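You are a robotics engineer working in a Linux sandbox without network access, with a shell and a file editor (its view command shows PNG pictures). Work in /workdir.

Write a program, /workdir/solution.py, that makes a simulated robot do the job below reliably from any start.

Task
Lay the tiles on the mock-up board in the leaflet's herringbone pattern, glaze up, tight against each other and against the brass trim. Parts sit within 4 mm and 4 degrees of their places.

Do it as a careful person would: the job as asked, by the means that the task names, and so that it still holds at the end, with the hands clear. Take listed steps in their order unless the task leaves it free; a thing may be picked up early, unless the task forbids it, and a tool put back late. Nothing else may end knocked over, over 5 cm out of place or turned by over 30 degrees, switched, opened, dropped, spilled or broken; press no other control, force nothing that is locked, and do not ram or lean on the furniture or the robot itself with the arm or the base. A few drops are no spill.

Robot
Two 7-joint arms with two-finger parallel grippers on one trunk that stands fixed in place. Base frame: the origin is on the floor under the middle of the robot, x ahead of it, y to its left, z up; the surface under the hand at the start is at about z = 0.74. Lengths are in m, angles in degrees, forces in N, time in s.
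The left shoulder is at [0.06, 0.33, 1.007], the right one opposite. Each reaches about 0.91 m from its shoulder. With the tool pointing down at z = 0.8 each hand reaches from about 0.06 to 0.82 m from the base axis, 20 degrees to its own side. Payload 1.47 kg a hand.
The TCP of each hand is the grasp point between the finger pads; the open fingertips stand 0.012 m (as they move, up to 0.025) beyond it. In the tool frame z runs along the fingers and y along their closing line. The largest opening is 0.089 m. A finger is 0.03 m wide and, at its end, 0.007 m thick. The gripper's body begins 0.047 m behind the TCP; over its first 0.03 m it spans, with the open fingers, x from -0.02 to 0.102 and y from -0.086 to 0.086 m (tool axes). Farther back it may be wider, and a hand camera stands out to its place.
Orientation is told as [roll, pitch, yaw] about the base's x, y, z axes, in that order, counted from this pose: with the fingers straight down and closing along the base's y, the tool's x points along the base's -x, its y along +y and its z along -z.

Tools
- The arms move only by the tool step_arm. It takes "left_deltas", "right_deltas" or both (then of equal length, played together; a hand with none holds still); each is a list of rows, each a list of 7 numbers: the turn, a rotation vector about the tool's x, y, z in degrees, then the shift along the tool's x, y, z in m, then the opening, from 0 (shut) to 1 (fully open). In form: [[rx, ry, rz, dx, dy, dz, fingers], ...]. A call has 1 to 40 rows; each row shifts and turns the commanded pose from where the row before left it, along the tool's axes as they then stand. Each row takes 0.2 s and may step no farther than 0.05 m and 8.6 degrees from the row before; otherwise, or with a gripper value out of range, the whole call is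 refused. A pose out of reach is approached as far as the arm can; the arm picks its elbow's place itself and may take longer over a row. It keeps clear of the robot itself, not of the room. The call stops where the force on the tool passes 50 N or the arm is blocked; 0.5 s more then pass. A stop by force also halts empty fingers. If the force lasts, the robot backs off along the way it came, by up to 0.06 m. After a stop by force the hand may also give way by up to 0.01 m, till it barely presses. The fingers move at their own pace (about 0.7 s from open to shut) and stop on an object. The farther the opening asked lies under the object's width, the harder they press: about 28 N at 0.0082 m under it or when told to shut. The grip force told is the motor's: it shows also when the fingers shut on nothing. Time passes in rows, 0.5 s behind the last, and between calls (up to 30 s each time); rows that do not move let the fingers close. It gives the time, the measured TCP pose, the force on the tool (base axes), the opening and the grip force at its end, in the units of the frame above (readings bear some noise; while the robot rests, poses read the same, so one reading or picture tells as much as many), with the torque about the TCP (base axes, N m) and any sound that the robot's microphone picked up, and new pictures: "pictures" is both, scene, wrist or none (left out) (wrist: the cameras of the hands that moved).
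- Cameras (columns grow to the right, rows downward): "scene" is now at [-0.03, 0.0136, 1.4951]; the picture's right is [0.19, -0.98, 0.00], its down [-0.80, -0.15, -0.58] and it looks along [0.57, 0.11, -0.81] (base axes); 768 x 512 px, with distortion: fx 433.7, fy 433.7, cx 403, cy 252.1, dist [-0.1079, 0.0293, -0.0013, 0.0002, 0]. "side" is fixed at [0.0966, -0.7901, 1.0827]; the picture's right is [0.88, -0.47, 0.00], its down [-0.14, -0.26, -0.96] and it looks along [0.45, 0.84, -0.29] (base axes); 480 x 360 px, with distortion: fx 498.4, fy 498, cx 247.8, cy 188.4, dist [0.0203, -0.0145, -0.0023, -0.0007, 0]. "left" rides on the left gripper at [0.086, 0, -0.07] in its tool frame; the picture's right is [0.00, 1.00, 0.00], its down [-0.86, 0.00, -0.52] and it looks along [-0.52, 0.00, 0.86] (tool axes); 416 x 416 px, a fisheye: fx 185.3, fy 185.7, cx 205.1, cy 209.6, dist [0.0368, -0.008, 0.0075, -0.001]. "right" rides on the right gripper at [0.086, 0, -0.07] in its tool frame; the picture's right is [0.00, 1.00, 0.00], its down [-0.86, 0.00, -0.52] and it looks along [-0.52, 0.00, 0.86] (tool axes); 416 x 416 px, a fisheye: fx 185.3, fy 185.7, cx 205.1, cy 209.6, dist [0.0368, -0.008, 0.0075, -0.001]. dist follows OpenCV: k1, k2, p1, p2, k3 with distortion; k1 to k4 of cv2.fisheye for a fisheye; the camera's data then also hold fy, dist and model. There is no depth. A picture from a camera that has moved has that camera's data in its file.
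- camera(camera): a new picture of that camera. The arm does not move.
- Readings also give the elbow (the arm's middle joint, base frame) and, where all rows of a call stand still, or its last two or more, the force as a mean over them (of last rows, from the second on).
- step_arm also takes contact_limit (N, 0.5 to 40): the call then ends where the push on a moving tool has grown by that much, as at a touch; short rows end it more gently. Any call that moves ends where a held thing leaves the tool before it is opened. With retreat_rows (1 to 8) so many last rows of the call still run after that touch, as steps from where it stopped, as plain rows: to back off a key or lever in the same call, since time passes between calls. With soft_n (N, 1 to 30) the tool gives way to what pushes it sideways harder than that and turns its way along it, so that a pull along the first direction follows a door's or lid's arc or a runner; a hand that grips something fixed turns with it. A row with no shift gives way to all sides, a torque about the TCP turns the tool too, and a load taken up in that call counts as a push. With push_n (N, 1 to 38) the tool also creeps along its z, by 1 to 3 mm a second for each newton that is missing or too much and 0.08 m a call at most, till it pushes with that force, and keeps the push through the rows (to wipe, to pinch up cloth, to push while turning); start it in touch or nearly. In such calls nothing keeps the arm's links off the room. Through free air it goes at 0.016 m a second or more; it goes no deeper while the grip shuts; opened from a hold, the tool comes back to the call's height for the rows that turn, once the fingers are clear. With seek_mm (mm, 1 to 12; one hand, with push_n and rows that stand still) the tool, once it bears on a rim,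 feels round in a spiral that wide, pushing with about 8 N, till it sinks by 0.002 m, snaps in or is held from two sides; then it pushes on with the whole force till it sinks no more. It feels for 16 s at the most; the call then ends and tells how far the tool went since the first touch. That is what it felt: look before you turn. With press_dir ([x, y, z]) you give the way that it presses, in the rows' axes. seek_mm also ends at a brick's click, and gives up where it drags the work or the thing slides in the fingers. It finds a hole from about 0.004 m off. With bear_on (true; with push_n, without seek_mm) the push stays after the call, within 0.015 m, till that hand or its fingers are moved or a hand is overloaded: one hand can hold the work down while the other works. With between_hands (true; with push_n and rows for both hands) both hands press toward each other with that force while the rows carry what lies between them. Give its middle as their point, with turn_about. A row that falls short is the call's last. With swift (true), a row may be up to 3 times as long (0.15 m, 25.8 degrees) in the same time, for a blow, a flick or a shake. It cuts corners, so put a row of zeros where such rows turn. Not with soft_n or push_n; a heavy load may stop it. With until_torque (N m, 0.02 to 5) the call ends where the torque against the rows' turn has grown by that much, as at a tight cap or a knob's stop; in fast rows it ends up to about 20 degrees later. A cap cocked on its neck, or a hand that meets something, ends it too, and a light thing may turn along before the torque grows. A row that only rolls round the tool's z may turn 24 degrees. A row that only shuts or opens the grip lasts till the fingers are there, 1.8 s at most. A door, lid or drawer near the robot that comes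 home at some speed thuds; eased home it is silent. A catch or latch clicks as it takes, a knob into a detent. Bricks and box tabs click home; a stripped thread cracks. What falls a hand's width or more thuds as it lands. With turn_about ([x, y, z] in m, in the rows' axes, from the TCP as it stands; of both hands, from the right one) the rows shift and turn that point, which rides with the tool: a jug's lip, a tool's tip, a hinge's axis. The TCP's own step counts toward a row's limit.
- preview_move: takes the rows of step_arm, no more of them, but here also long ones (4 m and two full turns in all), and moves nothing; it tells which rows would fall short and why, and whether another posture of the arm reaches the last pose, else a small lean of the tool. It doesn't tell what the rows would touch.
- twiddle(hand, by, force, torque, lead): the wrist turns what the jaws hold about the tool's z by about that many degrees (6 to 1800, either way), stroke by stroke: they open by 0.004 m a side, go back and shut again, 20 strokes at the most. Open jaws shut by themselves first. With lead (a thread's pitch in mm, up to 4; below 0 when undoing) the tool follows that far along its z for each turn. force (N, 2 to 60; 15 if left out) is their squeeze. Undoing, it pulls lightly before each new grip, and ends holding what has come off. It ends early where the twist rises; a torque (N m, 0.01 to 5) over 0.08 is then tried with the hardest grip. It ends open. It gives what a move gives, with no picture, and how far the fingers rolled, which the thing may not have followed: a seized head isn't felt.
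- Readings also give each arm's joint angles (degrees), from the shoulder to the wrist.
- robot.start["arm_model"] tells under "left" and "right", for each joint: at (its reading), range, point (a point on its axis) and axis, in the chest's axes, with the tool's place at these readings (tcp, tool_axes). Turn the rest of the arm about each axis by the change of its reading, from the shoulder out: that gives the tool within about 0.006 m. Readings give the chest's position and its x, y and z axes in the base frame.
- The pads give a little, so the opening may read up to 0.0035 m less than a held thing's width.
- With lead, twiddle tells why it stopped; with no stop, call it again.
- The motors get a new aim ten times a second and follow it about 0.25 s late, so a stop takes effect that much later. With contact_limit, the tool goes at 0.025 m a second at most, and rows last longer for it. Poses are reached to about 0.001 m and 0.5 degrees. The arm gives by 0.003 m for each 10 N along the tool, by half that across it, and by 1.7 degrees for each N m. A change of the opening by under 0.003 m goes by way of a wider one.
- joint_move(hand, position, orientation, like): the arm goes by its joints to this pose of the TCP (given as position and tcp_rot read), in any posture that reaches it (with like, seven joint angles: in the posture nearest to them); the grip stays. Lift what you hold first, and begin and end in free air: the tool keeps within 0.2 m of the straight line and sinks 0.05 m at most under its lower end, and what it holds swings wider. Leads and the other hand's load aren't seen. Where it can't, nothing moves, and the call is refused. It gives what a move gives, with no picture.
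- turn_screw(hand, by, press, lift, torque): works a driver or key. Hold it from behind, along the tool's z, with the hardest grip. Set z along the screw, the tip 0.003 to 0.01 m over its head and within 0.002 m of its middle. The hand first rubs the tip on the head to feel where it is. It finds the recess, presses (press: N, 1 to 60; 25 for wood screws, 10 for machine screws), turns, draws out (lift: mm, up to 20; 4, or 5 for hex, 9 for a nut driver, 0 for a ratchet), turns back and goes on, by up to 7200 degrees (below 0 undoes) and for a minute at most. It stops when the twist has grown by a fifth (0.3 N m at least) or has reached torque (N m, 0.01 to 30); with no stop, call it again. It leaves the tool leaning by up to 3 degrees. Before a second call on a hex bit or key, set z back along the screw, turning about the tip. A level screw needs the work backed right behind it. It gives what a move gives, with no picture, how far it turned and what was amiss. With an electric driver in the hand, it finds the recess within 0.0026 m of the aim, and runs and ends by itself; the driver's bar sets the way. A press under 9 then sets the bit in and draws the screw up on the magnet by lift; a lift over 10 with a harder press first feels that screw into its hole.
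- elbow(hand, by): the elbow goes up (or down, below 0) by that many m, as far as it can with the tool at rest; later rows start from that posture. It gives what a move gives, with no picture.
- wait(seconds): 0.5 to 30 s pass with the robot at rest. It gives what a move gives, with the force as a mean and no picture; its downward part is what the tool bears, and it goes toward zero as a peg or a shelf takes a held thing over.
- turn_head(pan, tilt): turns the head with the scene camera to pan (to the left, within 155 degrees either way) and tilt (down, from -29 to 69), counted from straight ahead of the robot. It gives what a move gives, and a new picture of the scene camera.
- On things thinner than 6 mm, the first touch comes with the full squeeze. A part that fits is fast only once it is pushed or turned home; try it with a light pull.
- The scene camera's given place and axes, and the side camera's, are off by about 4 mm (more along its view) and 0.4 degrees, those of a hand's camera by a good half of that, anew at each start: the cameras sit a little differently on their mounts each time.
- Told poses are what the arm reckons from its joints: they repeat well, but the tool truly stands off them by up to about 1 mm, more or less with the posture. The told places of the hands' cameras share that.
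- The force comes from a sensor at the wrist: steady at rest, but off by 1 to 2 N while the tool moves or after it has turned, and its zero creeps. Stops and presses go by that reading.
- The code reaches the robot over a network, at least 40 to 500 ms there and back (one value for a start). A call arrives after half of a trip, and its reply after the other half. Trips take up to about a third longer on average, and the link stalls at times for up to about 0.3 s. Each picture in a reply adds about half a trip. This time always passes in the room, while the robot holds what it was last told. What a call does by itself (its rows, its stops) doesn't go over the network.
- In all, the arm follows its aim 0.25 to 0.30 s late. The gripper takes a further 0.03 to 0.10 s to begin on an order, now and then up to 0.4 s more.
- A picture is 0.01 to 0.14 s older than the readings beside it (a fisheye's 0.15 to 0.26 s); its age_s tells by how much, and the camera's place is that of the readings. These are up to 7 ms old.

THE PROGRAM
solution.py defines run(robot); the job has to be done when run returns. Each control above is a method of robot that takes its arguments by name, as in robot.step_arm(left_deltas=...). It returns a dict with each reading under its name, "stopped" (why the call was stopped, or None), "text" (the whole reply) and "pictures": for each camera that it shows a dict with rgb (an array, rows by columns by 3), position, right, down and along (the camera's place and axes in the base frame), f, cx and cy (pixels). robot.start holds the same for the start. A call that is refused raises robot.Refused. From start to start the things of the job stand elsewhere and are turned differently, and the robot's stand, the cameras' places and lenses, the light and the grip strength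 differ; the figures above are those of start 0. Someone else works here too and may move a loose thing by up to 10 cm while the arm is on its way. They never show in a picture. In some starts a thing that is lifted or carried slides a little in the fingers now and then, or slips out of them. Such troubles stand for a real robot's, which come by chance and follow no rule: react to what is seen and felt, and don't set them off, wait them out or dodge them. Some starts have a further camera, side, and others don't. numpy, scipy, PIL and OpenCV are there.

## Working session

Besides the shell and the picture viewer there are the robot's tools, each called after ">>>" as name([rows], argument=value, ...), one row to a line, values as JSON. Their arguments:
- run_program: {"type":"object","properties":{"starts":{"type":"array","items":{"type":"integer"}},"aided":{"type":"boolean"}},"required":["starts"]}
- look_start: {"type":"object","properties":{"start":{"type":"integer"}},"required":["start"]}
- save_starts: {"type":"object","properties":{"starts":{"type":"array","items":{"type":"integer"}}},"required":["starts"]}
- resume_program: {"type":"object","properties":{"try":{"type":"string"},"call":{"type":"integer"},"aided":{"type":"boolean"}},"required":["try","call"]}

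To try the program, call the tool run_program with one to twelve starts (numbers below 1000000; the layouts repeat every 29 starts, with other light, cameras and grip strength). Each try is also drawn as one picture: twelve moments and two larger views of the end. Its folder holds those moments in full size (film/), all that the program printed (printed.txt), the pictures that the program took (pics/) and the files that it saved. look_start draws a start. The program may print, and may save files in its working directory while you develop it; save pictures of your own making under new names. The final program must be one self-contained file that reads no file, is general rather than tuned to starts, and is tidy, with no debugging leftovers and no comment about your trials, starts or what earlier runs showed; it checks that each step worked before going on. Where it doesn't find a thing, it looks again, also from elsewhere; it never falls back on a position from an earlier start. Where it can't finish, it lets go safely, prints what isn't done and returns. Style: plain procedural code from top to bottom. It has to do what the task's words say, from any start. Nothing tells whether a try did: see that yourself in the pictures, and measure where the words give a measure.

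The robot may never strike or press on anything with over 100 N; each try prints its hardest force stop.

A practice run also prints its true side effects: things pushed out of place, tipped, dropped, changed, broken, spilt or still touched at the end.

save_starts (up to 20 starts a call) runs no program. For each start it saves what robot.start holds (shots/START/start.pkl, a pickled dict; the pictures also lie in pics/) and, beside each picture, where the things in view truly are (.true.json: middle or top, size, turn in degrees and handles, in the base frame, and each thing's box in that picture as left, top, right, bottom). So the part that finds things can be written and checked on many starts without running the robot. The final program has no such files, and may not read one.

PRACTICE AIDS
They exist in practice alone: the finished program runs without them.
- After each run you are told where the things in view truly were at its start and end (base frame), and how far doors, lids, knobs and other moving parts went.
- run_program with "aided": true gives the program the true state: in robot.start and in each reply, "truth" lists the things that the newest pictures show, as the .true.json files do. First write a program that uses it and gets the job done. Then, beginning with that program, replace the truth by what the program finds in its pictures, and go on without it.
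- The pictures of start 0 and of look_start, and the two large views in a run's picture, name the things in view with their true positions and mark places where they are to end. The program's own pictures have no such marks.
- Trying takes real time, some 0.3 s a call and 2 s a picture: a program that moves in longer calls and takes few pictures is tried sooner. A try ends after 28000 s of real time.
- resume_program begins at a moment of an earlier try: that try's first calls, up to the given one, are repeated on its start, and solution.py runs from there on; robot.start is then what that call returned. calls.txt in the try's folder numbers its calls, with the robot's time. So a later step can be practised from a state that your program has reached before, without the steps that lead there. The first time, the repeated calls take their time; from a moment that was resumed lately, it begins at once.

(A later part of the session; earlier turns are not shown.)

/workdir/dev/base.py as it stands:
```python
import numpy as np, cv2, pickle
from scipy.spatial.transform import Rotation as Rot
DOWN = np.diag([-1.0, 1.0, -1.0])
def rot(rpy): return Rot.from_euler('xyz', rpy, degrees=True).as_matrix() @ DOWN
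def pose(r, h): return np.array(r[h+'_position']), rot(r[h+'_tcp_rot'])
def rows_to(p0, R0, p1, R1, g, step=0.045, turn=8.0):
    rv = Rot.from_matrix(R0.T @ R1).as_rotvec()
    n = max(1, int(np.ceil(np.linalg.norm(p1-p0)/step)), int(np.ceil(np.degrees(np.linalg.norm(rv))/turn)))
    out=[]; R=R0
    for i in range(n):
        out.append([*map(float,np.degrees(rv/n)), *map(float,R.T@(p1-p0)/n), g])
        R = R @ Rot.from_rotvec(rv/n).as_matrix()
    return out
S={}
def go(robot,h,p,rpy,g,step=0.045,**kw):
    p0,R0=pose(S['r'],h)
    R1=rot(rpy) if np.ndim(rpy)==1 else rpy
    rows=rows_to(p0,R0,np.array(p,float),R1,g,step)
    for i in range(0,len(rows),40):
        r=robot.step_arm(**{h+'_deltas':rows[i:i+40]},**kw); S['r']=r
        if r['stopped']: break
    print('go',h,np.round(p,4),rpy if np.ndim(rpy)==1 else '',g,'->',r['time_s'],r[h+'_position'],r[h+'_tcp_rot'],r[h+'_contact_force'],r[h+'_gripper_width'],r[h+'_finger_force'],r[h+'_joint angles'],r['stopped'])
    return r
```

```bash
cd /workdir; grep -v -E '^(right_|chest|head)' runs/005_start0/printed.txt | head -62 | cut -c1-230; ls runs/005_start0/pics/*.png | xargs -n1 basename | tr '\n' ' '
```

```text
jm [-54.9 -28.    0.  141.1   0.   66.8 -54.9] 3.6 [0.2498, 0.6002, 0.9802] [0.0, -0.2, 180.0] [-52.7, -27.9, -1.9, 141.0, -1.1, 67.0, -53.9] None
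jm [-54.9 -28.    0.  141.2   0.   66.8 -54.9] 7.2 [0.2496, -0.6001, 0.9794] [0.2, -0.1, 179.8] [-52.7, -28.0, -1.8, 141.3, -1.2, 66.7, -53.7] None
go left [0.38 0.36 0.8 ] [0, 0, 180] 1.0 -> 10.4 [0.3807, 0.3604, 0.7998] [-0.1, 0.0, -179.9] [-0.4, 0.9, 1.0] 0.0888 0.2 [-35.1, -10.0, 31.5, 158.5, 10.1, 30.4, -12.6] None
go left [0.38  0.36  0.772] [0, 0, 180] 1.0 -> 12.5 [0.3803, 0.3601, 0.7717] [-0.1, 0.0, -179.9] [-0.4, 1.1, 0.9] 0.0888 0.1 [-36.9, -3.1, 32.4, 159.3, 3.9, 23.4, -8.0] None
go left [0.38  0.36  0.745] [0, 0, 180] 1.0 -> 19.6 [0.3805, 0.36, 0.7522] [-0.1, 0.0, -179.9] [0.1, 0.0, 0.4] 0.0888 0.1 [-37.6, 2.2, 31.5, 159.3, -3.7, 18.9, -2.5] stopped in row 27 (left hand): the force on the tool changed by 
   touch 1.0 [0.3805, 0.36, 0.7522] [-0.1, -0.3, 0.4] [0.05, -0.04, 0.01]
go left [0.38  0.36  0.772] [0, 0, 180] 0.85 -> 22.4 [0.3796, 0.3601, 0.7723] [0.0, 0.2, -179.9] [-0.3, -0.1, -0.1] 0.0759 0.0 [-36.5, -3.6, 32.1, 159.6, 4.9, 23.3, -8.7] None
go left [0.38  0.36  0.745] [0, 0, 180] 0.85 -> 28.3 [0.3803, 0.3602, 0.7569] [0.0, 0.1, -179.9] [0.3, -0.2, 0.4] 0.0759 0.1 [-37.3, 0.7, 31.7, 159.5, -1.0, 19.7, -4.5] stopped in row 22 (left hand): the force on the tool changed 
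   touch 0.85 [0.3801, 0.3601, 0.7569] [0.3, -0.5, 0.4] [0.08, 0.03, 0.0]
go left [0.38  0.36  0.772] [0, 0, 180] 0.7 -> 30.9 [0.38, 0.3598, 0.7723] [0.0, 0.2, -179.9] [-0.1, -0.2, 0.2] 0.062 0.0 [-36.3, -3.4, 31.9, 159.5, 4.7, 23.4, -8.6] None
go left [0.38  0.36  0.745] [0, 0, 180] 0.7 -> 35.8 [0.3799, 0.3603, 0.7606] [0.0, 0.1, -179.9] [-0.1, 0.6, 0.2] 0.062 0.0 [-37.0, -0.3, 31.7, 159.5, 0.5, 20.6, -5.7] stopped in row 17 (left hand): the force on the tool changed by
   touch 0.7 [0.3799, 0.3603, 0.7607] [-0.4, 0.4, 0.1] [-0.07, -0.05, 0.02]
go left [0.38  0.36  0.772] [0, 0, 180] 0.56 -> 38.5 [0.3799, 0.3602, 0.7716] [0.0, 0.2, 179.7] [0.2, 0.2, -0.4] 0.0492 0.0 [-36.1, -3.3, 31.7, 159.5, 4.5, 23.2, -8.9] None
go left [0.38  0.36  0.745] [0, 0, 180] 0.56 -> 43.0 [0.38, 0.36, 0.7629] [0.0, 0.1, 179.7] [-0.1, 0.2, 0.3] 0.0492 0.0 [-36.7, -0.9, 31.6, 159.5, 1.5, 21.1, -6.7] stopped in row 13 (left hand): the force on the tool changed by as
   touch 0.56 [0.3799, 0.36, 0.7629] [-0.1, 0.3, 0.2] [-0.05, -0.01, 0.0]
go left [0.38  0.36  0.772] [0, 0, 180] 0.35 -> 46.4 [0.3801, 0.3591, 0.7719] [0.1, -0.4, -179.8] [-0.1, 0.3, 0.1] 0.0314 0.0 [-36.0, -3.1, 31.6, 159.0, 4.2, 24.0, -8.1] None
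go left [0.38  0.36  0.745] [0, 0, 180] 0.35 -> 50.1 [0.3802, 0.3592, 0.7649] [0.1, -0.4, -179.8] [0.0, -0.4, 0.0] 0.0314 0.0 [-36.4, -1.2, 31.5, 159.1, 1.9, 22.4, -6.4] stopped in row 11 (left hand): the force on the tool changed
   touch 0.35 [0.3803, 0.3592, 0.7649] [0.0, -0.3, -0.2] [0.06, 0.0, 0.0]
go left [0.38  0.36  0.772] [0, 0, 180] 0.0 -> 52.3 [0.379, 0.3599, 0.7721] [0.1, 0.1, 179.7] [-0.1, -0.1, -0.1] 0.0 20.3 [-35.8, -3.5, 31.4, 159.6, 4.7, 23.3, -9.1] None
go left [0.38  0.36  0.745] [0, 0, 180] 0.0 -> 56.1 [0.3793, 0.36, 0.7644] [0.0, 0.1, 179.7] [0.3, 0.0, 0.0] 0.0 20.6 [-36.3, -1.4, 31.4, 159.6, 2.1, 21.5, -7.2] stopped in row 11 (left hand): the force on the tool changed by as m
   touch 0.0 [0.3792, 0.36, 0.7644] [0.2, 0.1, -0.2] [-0.01, 0.04, 0.01]
go left [0.38 0.36 0.85] [0, 0, 180] 0.0 -> 58.5 [0.3795, 0.3595, 0.85] [0.1, 0.3, -179.8] [0.0, 0.1, 0.2] 0.0 20.9 [-31.7, -20.2, 27.7, 156.3, 14.0, 42.3, -15.6] None
go left [0.6  0.17 0.9 ] [0, 0, 180] 0.0 -> 60.7 [0.6008, 0.1709, 0.8982] [0.0, -0.2, -179.9] [0.2, 0.0, -0.2] 0.0 20.7 [-15.3, 26.1, 37.2, 99.7, -17.8, 60.4, 28.2] None
go left [0.6  0.17 0.79] [0, 0, 180] 0.0 -> 62.0 [0.6002, 0.169, 0.7912] [0.0, -0.2, -179.9] [0.3, -0.1, 0.3] 0.0 20.7 [-12.6, 35.9, 33.1, 104.3, -25.6, 47.6, 33.3] None
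go left [0.6  0.17 0.76] [0, 0, 180] 0.0 -> 65.6 [0.6009, 0.1692, 0.782] [0.0, -0.1, -179.9] [-0.2, 0.1, 0.3] 0.0 20.3 [-12.1, 36.9, 32.3, 104.3, -26.2, 46.5, 33.7] stopped in row 15 (left hand): the force on the tool changed by a
time_s: 65.6
left_position: [0.6009, 0.1692, 0.782]
left_tcp_rot: [0.0, -0.1, -179.9]
left_contact_force: [-0.2, 0.1, 0.3]
left_wrist_torque: [0.03, -0.01, 0.01]
left_gripper_width: 0.0
left_finger_force: 20.3
left_joint angles: [-12.1, 36.9, 32.3, 104.3, -26.2, 46.5, 33.7]
left_elbow: [0.2729, 0.3471, 1.215]
left joints allow a turn about the tool's z of: [230.0, -190.0]
stopped in row 15 (left hand): the force on the tool changed by as much as was asked; the commanded pose now lies on the row's line, as far along as the tool got
go left [0.6  0.17 0.82] [0, 0, 180] 0.0 -> 66.5 [0.5996, 0.1708, 0.8199] [-0.1, 0.2, 179.7] [-0.3, -0.4, -0.3] 0.0 20.1 [-13.5, 32.5, 34.3, 104.4, -23.5, 50.1, 31.6] None
[0.6097, 0.1708, 0.8198] [-0.1, 0.1, 179.8]
[0.5995, 0.1705, 0.8196] [-0.2, 0.2, 179.7]
[0.6088, 0.171, 0.8196] [-0.2, 0.1, 179.8]
[0.5996, 0.1711, 0.8201] [-0.2, 0.2, 179.7]
[0.6094, 0.1713, 0.8198] [-0.2, 0.1, 179.8]
[0.5991, 0.1705, 0.8198] [-0.2, 0.2, 179.7]
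[0.609, 0.171, 0.8197] [-0.2, 0.1, 179.7]
[0.5993, 0.1709, 0.8199] [-0.1, 0.2, 179.8]
go left [0.62 0.15 0.92] [0, 0, 180] 1.0 -> 74.4 [0.6196, 0.1496, 0.9198] [0.1, -0.2, -179.8] [0.3, -0.1, -0.3] 0.0888 0.0 [-11.7, 29.8, 37.2, 90.9, -19.1, 65.9, 30.0] None
go left [0.62 0.15 0.92] [0, 0, 90] 1.0 -> 77.5 [0.6209, 0.1504, 0.92] [-0.3, 0.0, 89.6] [0.4, -0.6, -0.2] 0.0888 0.0 [-22.4, 35.6, 52.6, 90.4, -29.8, 68.7, -54.4] None
go left [0.62 0.15 0.92] [0, 0, 10] 1.0 -> 80.2 [0.6195, 0.1498, 0.9203] [-0.2, 0.2, 10.0] [0.1, -1.0, -1.3] 0.0888 0.0 [-29.4, 43.6, 65.8, 89.3, -40.5, 74.0, -128.0] None
go left [0.62 0.15 0.92] [0, 0, 150] 1.0 -> 84.5 [0.6188, 0.1491, 0.9202] [0.0, -0.3, 150.3] [0.0, 0.1, -0.5] 0.0888 0.0 [-14.3, 31.0, 41.0, 90.6, -21.6, 66.9, 1.7] None
go left [0.62 0.15 0.92] [0, 0, 270] 1.0 -> 88.2 [0.6207, 0.1509, 0.9203] [0.2, 0.2, -90.1] [0.2, -0.4, -0.4] 0.0888 0.0 [-0.5, 26.6, 22.6, 91.4, -11.3, 64.1, 114.8] None
go left [0.66 0.24 0.83] [0, 0, 200] 1.0 -> 90.6 [0.6602, 0.2394, 0.8296] [0.0, 0.0, -160.1] [0.1, -0.2, -0.2] 0.0888 0.1 [-14.0, 38.3, 28.6, 91.2, -20.9, 55.9, 41.1] None
go left [0.66 0.24 0.83] [0, 0, 45] 1.0 -> 95.3 [0.6597, 0.2395, 0.8293] [-0.1, 0.1, 45.0] [0.1, -0.8, -0.7] 0.0888 0.1 [-32.3, 50.2, 56.0, 89.6, -44.7, 64.7, -101.0] None
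go left [0.53 0.4  0.85] [0, 0, 126] 1.0 -> 98.5 [0.5291, 0.3995, 0.8505] [-0.2, -0.3, 126.4] [-0.1, -0.9, -0.1] 0.0888 0.1 [-63.9, 18.3, 57.6, 124.6, -21.5, 47.4, -46.3] None
go left [0.53  0.401 0.8  ] [0, 0, 126] 0.8 -> 99.5 [0.5305, 0.4001, 0.7994] [0.2, 0.2, 125.8] [0.1, -0.4, -0.5] 0.0709 0.0 [-58.0, 25.4, 50.4, 125.5, -29.4, 41.6, -41.8] None
go left [0.53  0.401 0.766] [0, 0, 126] 0.8 -> 101.0 [0.5301, 0.4023, 0.7676] [0.2, 0.1, 125.9] [-0.9, 0.5, 2.8] 0.0713 1.9 [-54.3, 29.5, 45.5, 125.4, -34.2, 38.3, -38.8] None
time_s: 102.3
left_position: [0.5314, 0.4008, 0.7727]
left_tcp_rot: [0.4, -0.1, 125.8]
left_contact_force: [-3.2, -1.3, 12.8]
left_mean force: [-2.68, -0.98, 10.48]
left_wrist_torque: [0.0, 0.35, 0.0]
left_gripper_width: 0.0363
000_left.png 000_right.png 000_scene.png 000_side.png 004_scene.png 005_left.png 005_scene.png 008_left.png 013_left.png 018_left.png 023_left.png 026_side.png 027_scene.png 030_left.png 035_left.png 038_side.png 039_scene.png 041_left.png 041_scene.png 055_left.png 056_left.png 058_left.png 061_left.png 062_left.png 064_left.png 065_left.png 067_left.png 068_left.png 069_left.png 070_left.png 070_scene.png 
```

```bash
cd /workdir; cat > dev/mont.py <<'E'
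import sys,cv2,numpy as np
d=sys.argv[1]; cols=int(sys.argv[2]); sc=float(sys.argv[3]); names=sys.argv[4:]
ims=[]
for n in names:
    im=cv2.imread(f'{d}/{n}.png'); im=cv2.resize(im,None,fx=sc,fy=sc,interpolation=cv2.INTER_CUBIC if sc>1 else cv2.INTER_AREA)
    cv2.putText(im,n,(3,14),0,0.5,(0,255,255),1); ims.append(im)
H=max(i.shape[0] for i in ims);W=max(i.shape[1] for i in ims)
ims=[np.pad(i,((0,H-i.shape[0]),(0,W-i.shape[1]),(0,0))) for i in ims]
while len(ims)%cols: ims.append(ims[0]*0)
cv2.imwrite('pics/z.png',np.vstack([np.hstack(ims[r:r+cols]) for r in range(0,len(ims),cols)]))
E
python3 dev/mont.py runs/005_start0/pics 2 1 004_scene 027_scene; cp pics/z.png pics/z2.png
python3 -c "
import cv2,numpy as np
a=[cv2.imread(f'runs/005_start0/pics/{n}_side.png')[100:220,50:210] for n in('026','038')]
cv2.imwrite('pics/z3.png',cv2.resize(np.hstack(a),None,fx=4,fy=4,interpolation=cv2.INTER_CUBIC))"
python3 dev/mont.py runs/005_start0/pics 4 1 055_left 056_left 062_left 064_left 065_left 067_left 068_left 070_left
```

```text
(no output)
```

View /workdir/pics/z.png

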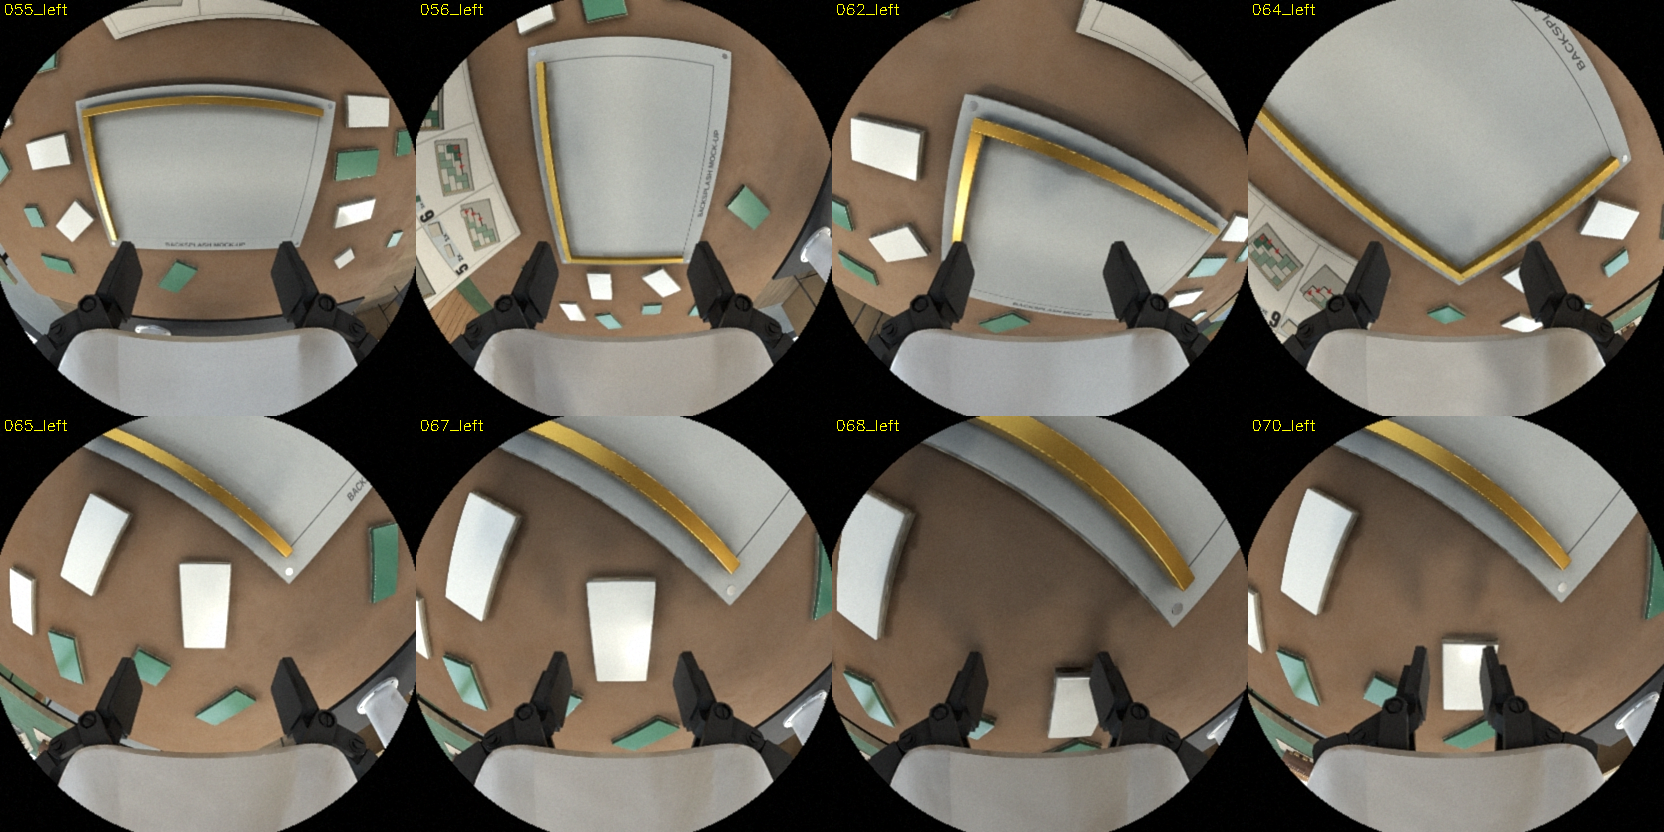

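View /workdir/pics/z2.png

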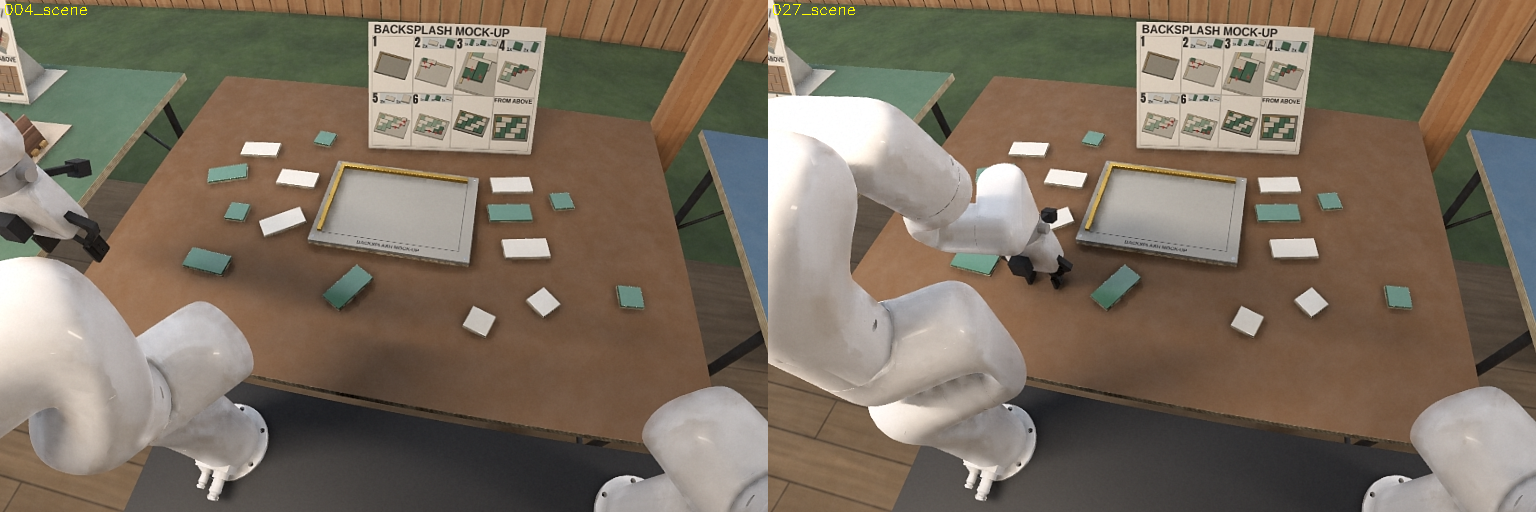

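View /workdir/pics/z3.png

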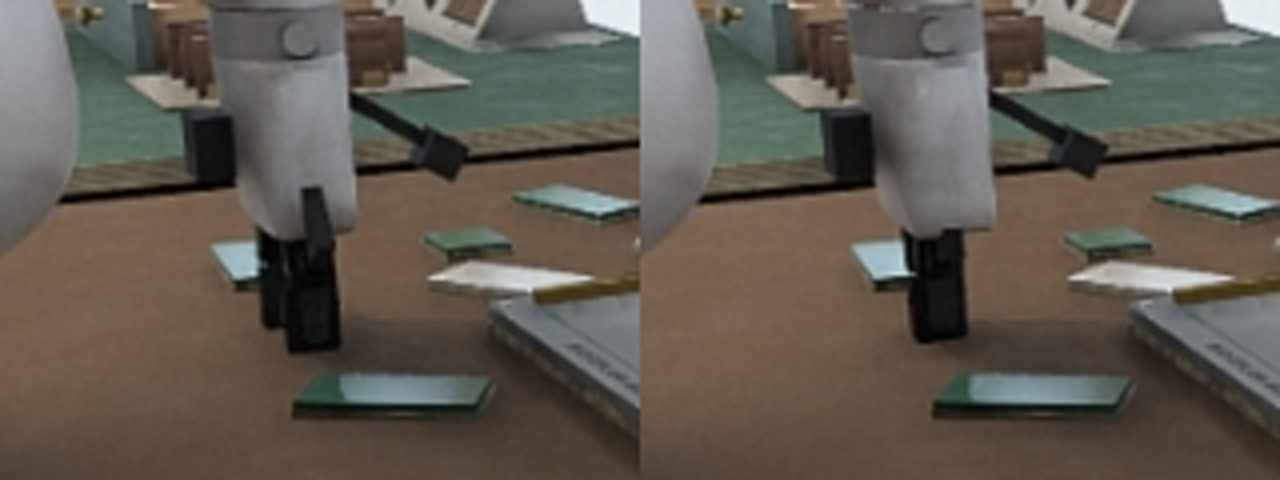

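```bash
cd /workdir; cat > dev/cam.py <<'E'
import json
def load(path):
    c=json.load(open(path+'.json')); c={k:(np.array(v) if isinstance(v,list) else v) for k,v in c.items()}
    c['rgb']=cv2.imread(path+'.png')[:,:,::-1].copy(); return c
def project(pic, pts):
    pts=np.asarray(pts,float)
    q=(pts-pic['position'])@np.array([pic['right'],pic['down'],pic['along']]).T
    x,y,z=q[...,0],q[...,1],q[...,2]; k=pic['dist']
    if pic['model']=='fisheye':
        r=np.hypot(x,y)+1e-12; t=np.arctan2(r,z); t2=t*t
        s=t*(1+t2*(k[0]+t2*(k[1]+t2*(k[2]+t2*k[3]))))/r
        u,v=x*s,y*s
    else:
        x,y=x/z,y/z; r2=x*x+y*y; s=1+r2*(k[0]+r2*(k[1]+r2*k[4]))
        u=x*s+2*k[2]*x*y+k[3]*(r2+2*x*x); v=y*s+k[2]*(r2+2*y*y)+2*k[3]*x*y
    return np.stack([pic['f']*u+pic['cx'],pic['fy']*v+pic['cy']],-1)
def ortho(pic,c,yaw,z,hx,hy,res):
    a,b=np.meshgrid(np.arange(hx,-hx,-res),np.arange(hy,-hy,-res),indexing='ij')
    cs,sn=np.cos(yaw),np.sin(yaw)
    P=np.stack([c[0]+cs*a-sn*b,c[1]+sn*a+cs*b,0*a+z],-1)
    uv=project(pic,P).astype(np.float32)
    return cv2.remap(pic['rgb'],uv[...,0],uv[...,1],cv2.INTER_CUBIC)
E
cat > dev/t2.py <<'E'
exec(open('dev/base.py').read()); exec(open('dev/cam.py').read())
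ims=[]
for n in('055','056','058','061'):
    p=load(f'runs/005_start0/pics/{n}_left')
    im=ortho(p,(0.62,0.15),0,0.758,0.15,0.2,0.0005)[:,:,::-1].copy()
    for k in range(0,800,100): im[:6,k]=255
    for k in range(0,600,100): im[k,:6]=255
    ims.append(im)
cv2.imwrite('pics/z.png',np.vstack([np.hstack(ims[:2]),np.hstack(ims[2:])]))
E
python3 dev/t2.py
```

```text
(no output)
```

View /workdir/pics/z.png

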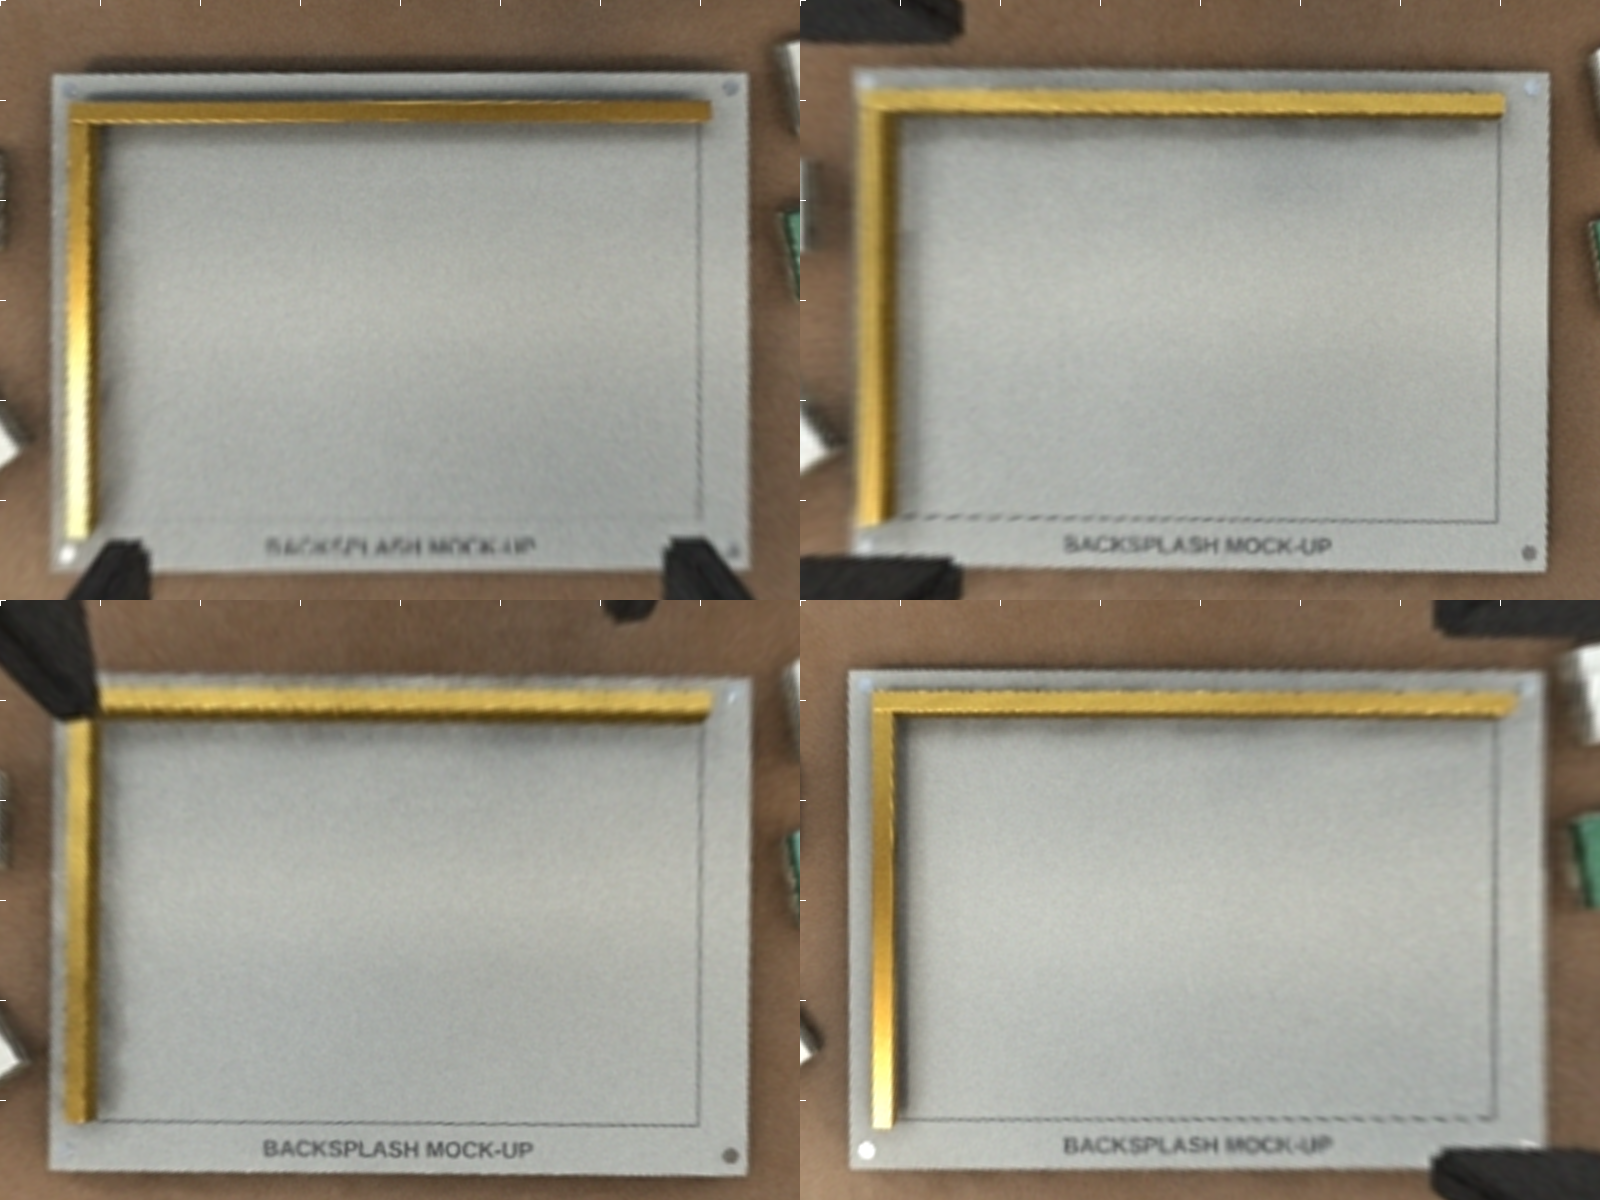

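```bash
cd /workdir; cat > dev/t3.py <<'E'
exec(open('dev/base.py').read()); exec(open('dev/cam.py').read())
import glob
np.set_printoptions(precision=2,suppress=True,linewidth=170)
def truth(s):
    T={}
    for f in glob.glob(f'shots/{s}/pics/*.true.json'):
        for t in json.load(open(f))['things']: T[(t['name'],tuple(t['centre']))]=t
    return list(T.values())
def feat(rgb):
    L=np.log(rgb.astype(np.float32)+8); return np.stack([L.mean(-1),L[...,0]-L[...,1],L[...,1]-L[...,2]],-1)
B={}
for s in range(40):
    p=load(f'shots/{s}/pics/000_scene'); best=None
    tab=np.median(feat(ortho(p,(0.45,0.1),0,0.74,0.12,0.3,0.004)).reshape(-1,3),0)
    for yaw in np.radians(np.arange(-20,21,1.)):
        F=feat(ortho(p,(0.6,0.1),yaw,0.76,0.4,0.5,0.002))-tab
        grey=((F[...,1]<-0.15)&(F[...,0]>0.1)&(F[...,0]<0.65)).astype(np.float32); table=((abs(F[...,1])<0.1)&(abs(F[...,2])<0.12)).astype(np.float32)
        yel=(F[...,2]>0.3).astype(np.float32)
        T=-np.ones((145,195),np.float32);T[10:-10,10:-10]=1
        Y=np.zeros_like(T);Y[15:23,17:173]=1;Y[15:122,16:23]=1
        sc=cv2.matchTemplate(-table,T,cv2.TM_CCORR)+cv2.matchTemplate(grey,np.maximum(T,0),cv2.TM_CCORR)*.3+8*cv2.matchTemplate(yel,Y,cv2.TM_CCORR)
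        _,m,_,l=cv2.minMaxLoc(sc)
        if best is None or m>best[0]:
            a=0.4-(l[1]+72)*0.002;b=0.5-(l[0]+97)*0.002
            best=(m,0.6+np.cos(yaw)*a-np.sin(yaw)*b,0.1+np.sin(yaw)*a+np.cos(yaw)*b,np.degrees(yaw))
    B[s]=best[1:]
    F=feat(p['rgb'])-tab
    def at(P): u=project(p,P).round().astype(int); return np.median(F[u[1]-1:u[1]+2,u[0]-1:u[0]+2].reshape(-1,3),0)
    G=np.array([at(np.array(t['centre'])+[0,0,.005]) for t in truth(s) if 'green' in t['name']]);W=np.array([at(np.array(t['centre'])+[0,0,.005]) for t in truth(s) if 'white' in t['name']])
    if s<29: print(s,np.round(best[1:],3),'tab',tab,'brd',at([best[1]-.07,best[2]-.1,.758]),'G',np.median(G,0),'W',np.median(W,0))
pickle.dump({s:(B[s],truth(s)) for s in B},open('dev/layouts.pkl','wb'))
E
python3 dev/t3.py
```

```text
0 [0.6  0.15 1.  ] tab [4.57 0.25 0.24] brd [ 0.48 -0.23 -0.2 ] G [ 0.33 -0.5  -0.16] W [ 0.8  -0.22 -0.21]
1 [0.61 0.05 0.  ] tab [4.63 0.18 0.17] brd [ 0.51 -0.23 -0.21] G [ 0.32 -0.51 -0.18] W [ 0.85 -0.22 -0.2 ]
2 [0.66 0.06 1.  ] tab [4.71 0.23 0.23] brd [ 0.48 -0.25 -0.22] G [ 0.34 -0.51 -0.19] W [ 0.76 -0.23 -0.22]
3 [0.66 0.16 0.  ] tab [4.57 0.21 0.22] brd [ 0.48 -0.23 -0.22] G [ 0.32 -0.51 -0.18] W [ 0.81 -0.23 -0.21]
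4 [ 0.6  0.1 -1. ] tab [4.73 0.21 0.21] brd [ 0.5  -0.23 -0.2 ] G [ 0.35 -0.47 -0.14] W [ 0.8  -0.22 -0.19]
5 [0.65 0.01 0.  ] tab [4.48 0.2  0.18] brd [ 0.43 -0.25 -0.23] G [ 0.3  -0.55 -0.15] W [ 0.78 -0.22 -0.2 ]
6 [0.6  0.29 0.  ] tab [4.56 0.21 0.17] brd [ 0.53 -0.23 -0.18] G [ 0.34 -0.51 -0.18] W [ 0.8  -0.22 -0.2 ]
7 [ 0.61  0.05 -1.  ] tab [4.57 0.23 0.24] brd [ 0.49 -0.23 -0.2 ] G [ 0.34 -0.51 -0.15] W [ 0.83 -0.23 -0.21]
8 [0.6  0.05 0.  ] tab [4.62 0.2  0.21] brd [ 0.45 -0.23 -0.2 ] G [ 0.25 -0.52 -0.13] W [ 0.81 -0.22 -0.2 ]
9 [0.61 0.11 1.  ] tab [4.73 0.21 0.21] brd [ 0.48 -0.23 -0.21] G [ 0.3  -0.5  -0.15] W [ 0.79 -0.22 -0.21]
10 [0.67 0.05 1.  ] tab [4.64 0.21 0.22] brd [ 0.49 -0.23 -0.21] G [ 0.29 -0.54 -0.13] W [ 0.82 -0.22 -0.21]
11 [0.61 0.04 0.  ] tab [4.51 0.33 0.33] brd [ 0.5  -0.24 -0.22] G [ 0.29 -0.55 -0.17] W [ 0.82 -0.24 -0.22]
12 [0.66 0.04 1.  ] tab [4.46 0.22 0.22] brd [ 0.47 -0.24 -0.22] G [ 0.34 -0.52 -0.16] W [ 0.8  -0.23 -0.22]
13 [0.61 0.   1.  ] tab [4.5  0.19 0.19] brd [ 0.47 -0.23 -0.2 ] G [ 0.31 -0.52 -0.17] W [ 0.8  -0.22 -0.21]
14 [ 0.61 -0.01  0.  ] tab [4.53 0.22 0.23] brd [ 0.47 -0.24 -0.22] G [ 0.31 -0.52 -0.15] W [ 0.79 -0.23 -0.21]
15 [0.66 0.05 1.  ] tab [4.49 0.22 0.23] brd [ 0.49 -0.24 -0.21] G [ 0.33 -0.5  -0.17] W [ 0.84 -0.23 -0.21]
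16 [ 0.67 -0.    0.  ] tab [4.59 0.17 0.18] brd [ 0.47 -0.23 -0.22] G [ 0.33 -0.5  -0.15] W [ 0.81 -0.22 -0.22]
17 [ 0.61 -0.05  0.  ] tab [4.61 0.18 0.17] brd [ 0.5  -0.21 -0.21] G [ 0.31 -0.5  -0.13] W [ 0.79 -0.21 -0.2 ]
18 [0.6 0.1 0. ] tab [4.47 0.27 0.25] brd [ 0.5  -0.23 -0.21] G [ 0.27 -0.58 -0.14] W [ 0.82 -0.23 -0.22]
19 [ 0.66 -0.01 -1.  ] tab [4.57 0.21 0.2 ] brd [ 0.46 -0.23 -0.24] G [ 0.33 -0.53 -0.17] W [ 0.82 -0.22 -0.22]
20 [0.61 0.05 0.  ] tab [4.67 0.22 0.19] brd [ 0.47 -0.24 -0.21] G [ 0.3  -0.51 -0.16] W [ 0.79 -0.23 -0.21]
21 [0.67 0.05 0.  ] tab [4.59 0.18 0.2 ] brd [ 0.48 -0.24 -0.22] G [ 0.33 -0.54 -0.14] W [ 0.78 -0.22 -0.21]
22 [ 0.61  0.05 -1.  ] tab [4.49 0.2  0.19] brd [ 0.51 -0.22 -0.21] G [ 0.28 -0.54 -0.14] W [ 0.8  -0.22 -0.2 ]
23 [ 0.61  0.15 -1.  ] tab [4.67 0.21 0.22] brd [ 0.5  -0.23 -0.19] G [ 0.3  -0.49 -0.16] W [ 0.81 -0.22 -0.21]
24 [0.61 0.05 0.  ] tab [4.55 0.26 0.26] brd [ 0.48 -0.22 -0.2 ] G [ 0.28 -0.51 -0.12] W [ 0.82 -0.22 -0.2 ]
25 [0.61 0.05 0.  ] tab [4.57 0.22 0.23] brd [ 0.5  -0.23 -0.21] G [ 0.31 -0.52 -0.15] W [ 0.84 -0.23 -0.21]
26 [0.62 0.06 0.  ] tab [4.48 0.19 0.2 ] brd [ 0.49 -0.22 -0.21] G [ 0.23 -0.55 -0.15] W [ 0.78 -0.22 -0.21]
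27 [0.6 0.  0. ] tab [4.63 0.23 0.19] brd [ 0.47 -0.23 -0.21] G [ 0.21 -0.5  -0.16] W [ 0.81 -0.22 -0.2 ]
28 [0.61 0.11 1.  ] tab [4.59 0.2  0.19] brd [ 0.5  -0.23 -0.21] G [ 0.36 -0.5  -0.17] W [ 0.84 -0.23 -0.21]
```

```bash
cd /workdir; cat > dev/t4.py <<'E'
exec(open('dev/base.py').read())
L=pickle.load(open('dev/layouts.pkl','rb'))
def stretch(S,p,z):
    d=p-0.247*z-S; h=d@z; return np.hypot(np.linalg.norm(d-h*z)-0.076,h)
def rect(c,yaw,l,w): return ((c[0]*1e3,c[1]*1e3),(l*1e3,w*1e3),yaw)
gaps=[]
for s in range(29):
    b,T=L[s]; out=[]
    for t in T:
        c=np.array(t['centre']); half='half' in t['name']; best=(99,9)
        S=np.array([.06,.33*np.sign(c[1]),1.007])
        for a in (range(0,360,90) if half else (0,180)):
            y=np.radians(t['yaw']+a); e=np.array([np.cos(y),np.sin(y),0])
            for lean in range(0,61,5):
                th=np.radians(lean); z=e*np.sin(th)-np.array([0,0,1])*np.cos(th)
                p=c+[0,0,-0.0035+0.015*np.sin(th)]-0.023*z
                d=stretch(S,p,z)
                best=min(best,(lean if d<0.637 else 98,round(d,3)))
        if best[0]>0: out.append(f"{t['name'][0]}{'h' if half else ''}({c[0]:.2f},{c[1]:.2f},{t['yaw']%(90 if half else 180):.0f}):{best[0]}"+(f"/{best[1]}" if best[0]>60 else ''))
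        obs=[rect(o['centre'],o['yaw'],o['size'][0],.05) for o in T if o is not t]+[rect((round((b[0]-.01)/.05)*.05+.01,round(b[1]/.05)*.05),0,.25,.35)]
        g=0
        for a in ((0,90) if half else (0,)):
            for gg in range(0,41,2):
                if any(cv2.rotatedRectangleIntersection(rect(c,t['yaw']+a,.034,.05+gg*2e-3),o)[0] for o in obs): break
                g=max(g,gg)
        gaps.append(g)
    print(s,*[o for o in out if int(o.split(':')[1].split('/')[0])>10], len(out))
print(np.unique(gaps,return_counts=True))
E
python3 dev/t4.py
```

```text
0 gh(0.82,0.39,83):15 w(0.76,0.55,96):98/0.638 3
1 w(0.80,-0.33,112):20 gh(0.85,0.28,67):25 3
2 w(0.86,-0.21,36):30 gh(0.82,0.40,23):15 w(0.91,0.49,173):45 3
3 w(0.82,-0.08,36):25 w(0.84,0.56,126):98/0.698 3
4 gh(0.82,0.36,27):15 w(0.89,0.51,99):98/0.77 3
5 w(0.83,0.17,121):30 w(0.86,-0.20,93):98/0.73 w(0.89,0.35,160):35 3
6 gh(0.77,-0.02,1):20 w(0.78,0.07,3):15 gh(0.85,0.65,69):98/0.645 w(0.74,0.69,89):40 4
7 w(0.85,0.41,58):35 2
8 w(0.82,0.53,72):45 3
9 2
10 w(0.87,-0.23,26):30 3
11 1
12 w(0.82,-0.12,46):25 gh(0.82,0.29,34):20 w(0.90,0.42,164):40 g(0.78,0.47,91):98/0.649 4
13 gh(0.83,0.35,81):15 w(0.83,0.47,33):20 3
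14 w(0.86,0.32,73):98/0.691 2
15 w(0.82,-0.33,156):15 gh(0.85,0.28,3):20 w(0.83,0.49,70):40 4
16 w(0.78,-0.36,92):98/0.645 gh(0.85,0.11,21):35 w(0.86,0.43,157):30 3
17 w(0.85,-0.36,27):25 w(0.87,0.35,30):30 3
18 w(0.87,0.44,83):98/0.715 2
19 gh(0.91,0.29,37):98/0.638 w(0.82,0.45,83):98/0.669 4
20 w(0.83,0.47,133):35 3
21 w(0.86,-0.24,17):25 gh(0.82,0.29,85):15 w(0.83,0.52,130):98/0.652 3
22 w(0.85,-0.23,125):98/0.658 w(0.80,0.47,54):15 2
23 w(0.79,-0.06,143):40 w(0.82,0.57,136):98/0.656 2
24 gh(0.83,0.31,2):15 w(0.81,0.40,113):98/0.645 2
25 w(0.86,0.32,58):98/0.64 1
26 w(0.85,-0.17,93):98/0.719 w(0.83,0.48,74):98/0.642 2
27 w(0.78,0.15,88):98/0.655 2
28 w(0.87,-0.15,101):98/0.75 w(0.83,0.47,105):98/0.702 2
(array([10, 14, 16, 18, 20, 22, 24, 26, 28, 30, 32, 34, 36, 38, 40]), array([  1,   1,   1,   6,   4,   4,   5,   6,   6,   2,   4,   5,   5,
         7, 378]))
```

```bash
cd /workdir; cat > dev/mot.py <<'E'
from types import SimpleNamespace
import cv2
import numpy as np
from scipy.spatial.transform import Rotation
UP = np.array([0.0, 0.0, 1.0])
FINGERS_DOWN = np.diag([-1.0, 1.0, -1.0])
TOOL_LENGTH, WRIST_OFFSET, FULL_OPENING = 0.247, 0.076, 0.0888
inv = np.linalg.inv
norm = np.linalg.norm
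def unit(v): return v / norm(v)
def frame(position=(0, 0, 0), roll=0.0, pitch=0.0, yaw=0.0):
    pose = np.eye(4)
    pose[:3, :3] = Rotation.from_euler("xyz", [roll, pitch, yaw], degrees=True).as_matrix()
    pose[:3, 3] = position
    return pose
def shifted(pose, by):
    pose = pose.copy(); pose[:3, 3] += by; return pose
def tip(width): return np.interp(width, [0, .031, .049, .062, .076, .0888], [.0244, .0249, .0229, .0207, .0169, .0122])
def wrist(job, hand, pose):
    x, y, z = (pose[:3, 3] - TOOL_LENGTH * pose[:3, 2] - job.shoulder[hand]) @ pose[:3, :3]
    return np.hypot(np.hypot(x, y) - WRIST_OFFSET, z), np.degrees(np.arctan2(y, x))
def tool_pose(job, hand, position, along, twist):
    z = unit(along)
    y = unit(np.cross(z, position - job.shoulder[hand]))
    pose = frame(position)
    pose[:3, :3] = np.column_stack([np.cross(y, z), y, z])
    return pose @ frame(yaw=-twist)
def measured(reply, hand):
    return frame(reply[hand + "_position"], *reply[hand + "_tcp_rot"]) @ frame(pitch=180)
def angle(a, b): return np.degrees(Rotation.from_matrix(a[:3, :3].T @ b[:3, :3]).magnitude())
def play(job, hand, poses, **options):
    for first in range(0, len(poses), 40):
        part = [job.pose[hand]] + poses[first:first + 40]
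        steps = [inv(a) @ b for a, b in zip(part, part[1:])]
        rows = [[*Rotation.from_matrix(s[:3, :3]).as_rotvec(degrees=True), *s[:3, 3], job.opening[hand] / FULL_OPENING] for s in steps]
        r = job.reply = job.robot.step_arm(**{hand + "_deltas": np.round(rows, 7).tolist()}, **options)
        now = measured(r, hand)
        job.pose[hand] = part[-1]
        err = now[:3, 3] - part[-1][:3, 3]
        print(hand[0], r['time_s'], r[hand+'_position'], 'err', np.round(err*1e3,1), round(angle(now, part[-1]),1), 'F', r[hand+'_contact_force'], r[hand+'_gripper_width'], r[hand+'_finger_force'], np.round(r[hand+'_joint angles']).astype(int), np.round(wrist(job,hand,part[-1]),3), (r['stopped'] or '')[:60], [(k,v) for k,v in r.items() if k not in job.robot.start and 'allow' not in k and 'mean' not in k])
        if r["stopped"] or norm(err) > 0.004 or 'push_n' in options:
            job.pose[hand] = now
            return False
    return True
def move(job, hand, goal, step=0.045, **options):
    start = job.pose[hand]
    t0, t1 = wrist(job, hand, start)[1], wrist(job, hand, goal)[1]
    n = 1
    while True:
        poses = [tool_pose(job, hand, start[:3, 3] * (1 - s) + goal[:3, 3] * s, start[:3, 2] * (1 - s) + goal[:3, 2] * s, t0 * (1 - s) + t1 * s) for s in np.linspace(0, 1, n + 1)]
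        over = max(max(norm(a[:3, 3] - b[:3, 3]) / step, angle(a, b) / 8.4) for a, b in zip(poses, poses[1:]))
        if over <= 1 and abs(t1-t0)/n<20: break
        n = int(n * over) + 1 if over>1 else n+1
    return play(job, hand, poses[1:], **options)
def fingers(job, hand, width, **o):
    job.opening[hand] = width
    play(job, hand, [job.pose[hand]], **o)
def begin(robot):
    s = robot.start
    job = SimpleNamespace(robot=robot, pose={}, opening={}, shoulder={}, reply=s)
    for hand, side in (("left", 1), ("right", -1)):
        job.shoulder[hand] = np.add(s["chest position"], s["arm_model"][hand]["point"][0])
        job.opening[hand] = FULL_OPENING
        p = [0.14, side * 0.74, 1.06]
        r = robot.joint_move(hand=hand, position=p, orientation=[0, 0, 180], like=[-79, -12, 0, 115, 0, 77, -79])
        print(r[hand+'_joint angles'], r['stopped'])
        job.pose[hand] = frame(p, yaw=180) @ frame(pitch=180)
    return job
E
cat dev/mot.py > solution.py; cat >> solution.py <<'E'
import time
def near(r,p):
    t=min(r['truth'],key=lambda t:norm(np.array(t['centre'][:2])-p[:2])); print('   TRUE',t['name'],t['centre'],t['yaw'],t['tilt']); return np.array(t['centre']),t['yaw']
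def grasp_pose(c,yaw,lean,zs,clear=0.0015):
    return frame([c[0],c[1],zs+clear+0.015*np.sin(np.radians(abs(lean)))],yaw=yaw)@frame(pitch=-lean)@frame(roll=180)@frame([0,0,-tip(0.049)])
def run(robot):
    job=begin(robot); h='left'
    robot.turn_head(pan=70,tilt=35); robot.turn_head(pan=-70,tilt=35); r=robot.turn_head(pan=10,tilt=54)
    c,yaw=near(r,[0.888,0.51])
    out=unit((c-job.shoulder[h])*[1,1,0]); az=np.degrees(np.arctan2(out[1],out[0]))
    job.opening[h]=0.015
    g=shifted(grasp_pose(c,az,45,0.75),0.005*out)
    move(job,h,shifted(g,0.05*UP-0.05*out),pictures='both')
    move(job,h,shifted(g,0.012*UP))
    move(job,h,shifted(g,-0.006*UP),step=0.0015,contact_limit=3,pictures='wrist')
    near(job.reply,c)
    g=job.pose[h]
    pd=(-UP@g[:3,:3]).tolist()
    play(job,h,[g]*4+[shifted(g,-out*0.005*k) for k in range(1,21)],push_n=6,press_dir=pd,pictures='wrist')
    near(job.reply,c-out*0.1)
    move(job,h,shifted(job.pose[h],0.07*UP),pictures='wrist')
    near(job.reply,c-out*0.1)
    # leaned grasp of far half tile
    for k in range(2):
        c,yaw=near(job.reply,[0.82,0.36]); yaw=(yaw+45)%90-45
        g=grasp_pose(c,yaw,25,0.74); job.opening[h]=0.068
        move(job,h,shifted(g,0.07*UP),pictures='wrist')
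        move(job,h,shifted(g,0.02*UP))
        ok=move(job,h,g,step=0.004,contact_limit=4,pictures='wrist')
        if ok and norm(near(job.reply,c)[0]-c)<0.005: break
        move(job,h,shifted(g,0.07*UP),pictures='wrist')
    fingers(job,h,0.036,pictures='wrist'); near(job.reply,c)
    move(job,h,shifted(g,0.05*UP),step=0.015,pictures='wrist'); near(job.reply,c)
    c=np.array([0.66,0.20,0.763]); g=grasp_pose(c,0,25,0.758)
    move(job,h,shifted(g,0.032*UP),step=0.03,pictures='wrist'); near(job.reply,c)
    move(job,h,shifted(g,0.008*UP),step=0.005,contact_limit=4)
    move(job,h,shifted(g,-0.006*UP),step=0.001,contact_limit=4,pictures='wrist'); near(job.reply,c)
    fingers(job,h,0.056)
    move(job,h,shifted(g,0.07*UP),step=0.015,pictures='wrist'); c,_=near(job.reply,c)
    job.opening[h]=0.0
    for d,yaw in (([0,1,0],0),([1,0,0],90)):
        d=np.array(d,float)
        g=shifted(grasp_pose(c,yaw,0,0.758,0.0045),-d*0.04)
        move(job,h,shifted(g,0.02*UP)); move(job,h,g,step=0.005,contact_limit=4)
        move(job,h,shifted(g,0.015*d),step=0.004,contact_limit=5,pictures='wrist'); near(job.reply,c)
        move(job,h,shifted(g,0.06*d),step=0.0015,contact_limit=5,pictures='wrist'); c,_=near(job.reply,c)
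        g=shifted(job.pose[h],-0.005*d)
        play(job,h,[g,shifted(g,0.02*UP),shifted(g,0.05*UP)],pictures='wrist'); c,_=near(job.reply,c)
    job.opening[h]=FULL_OPENING
    move(job,h,shifted(grasp_pose(c,0,0,0.758),[-0.05,0,0.1]),pictures='both')
E
```

```text
(no output)
```

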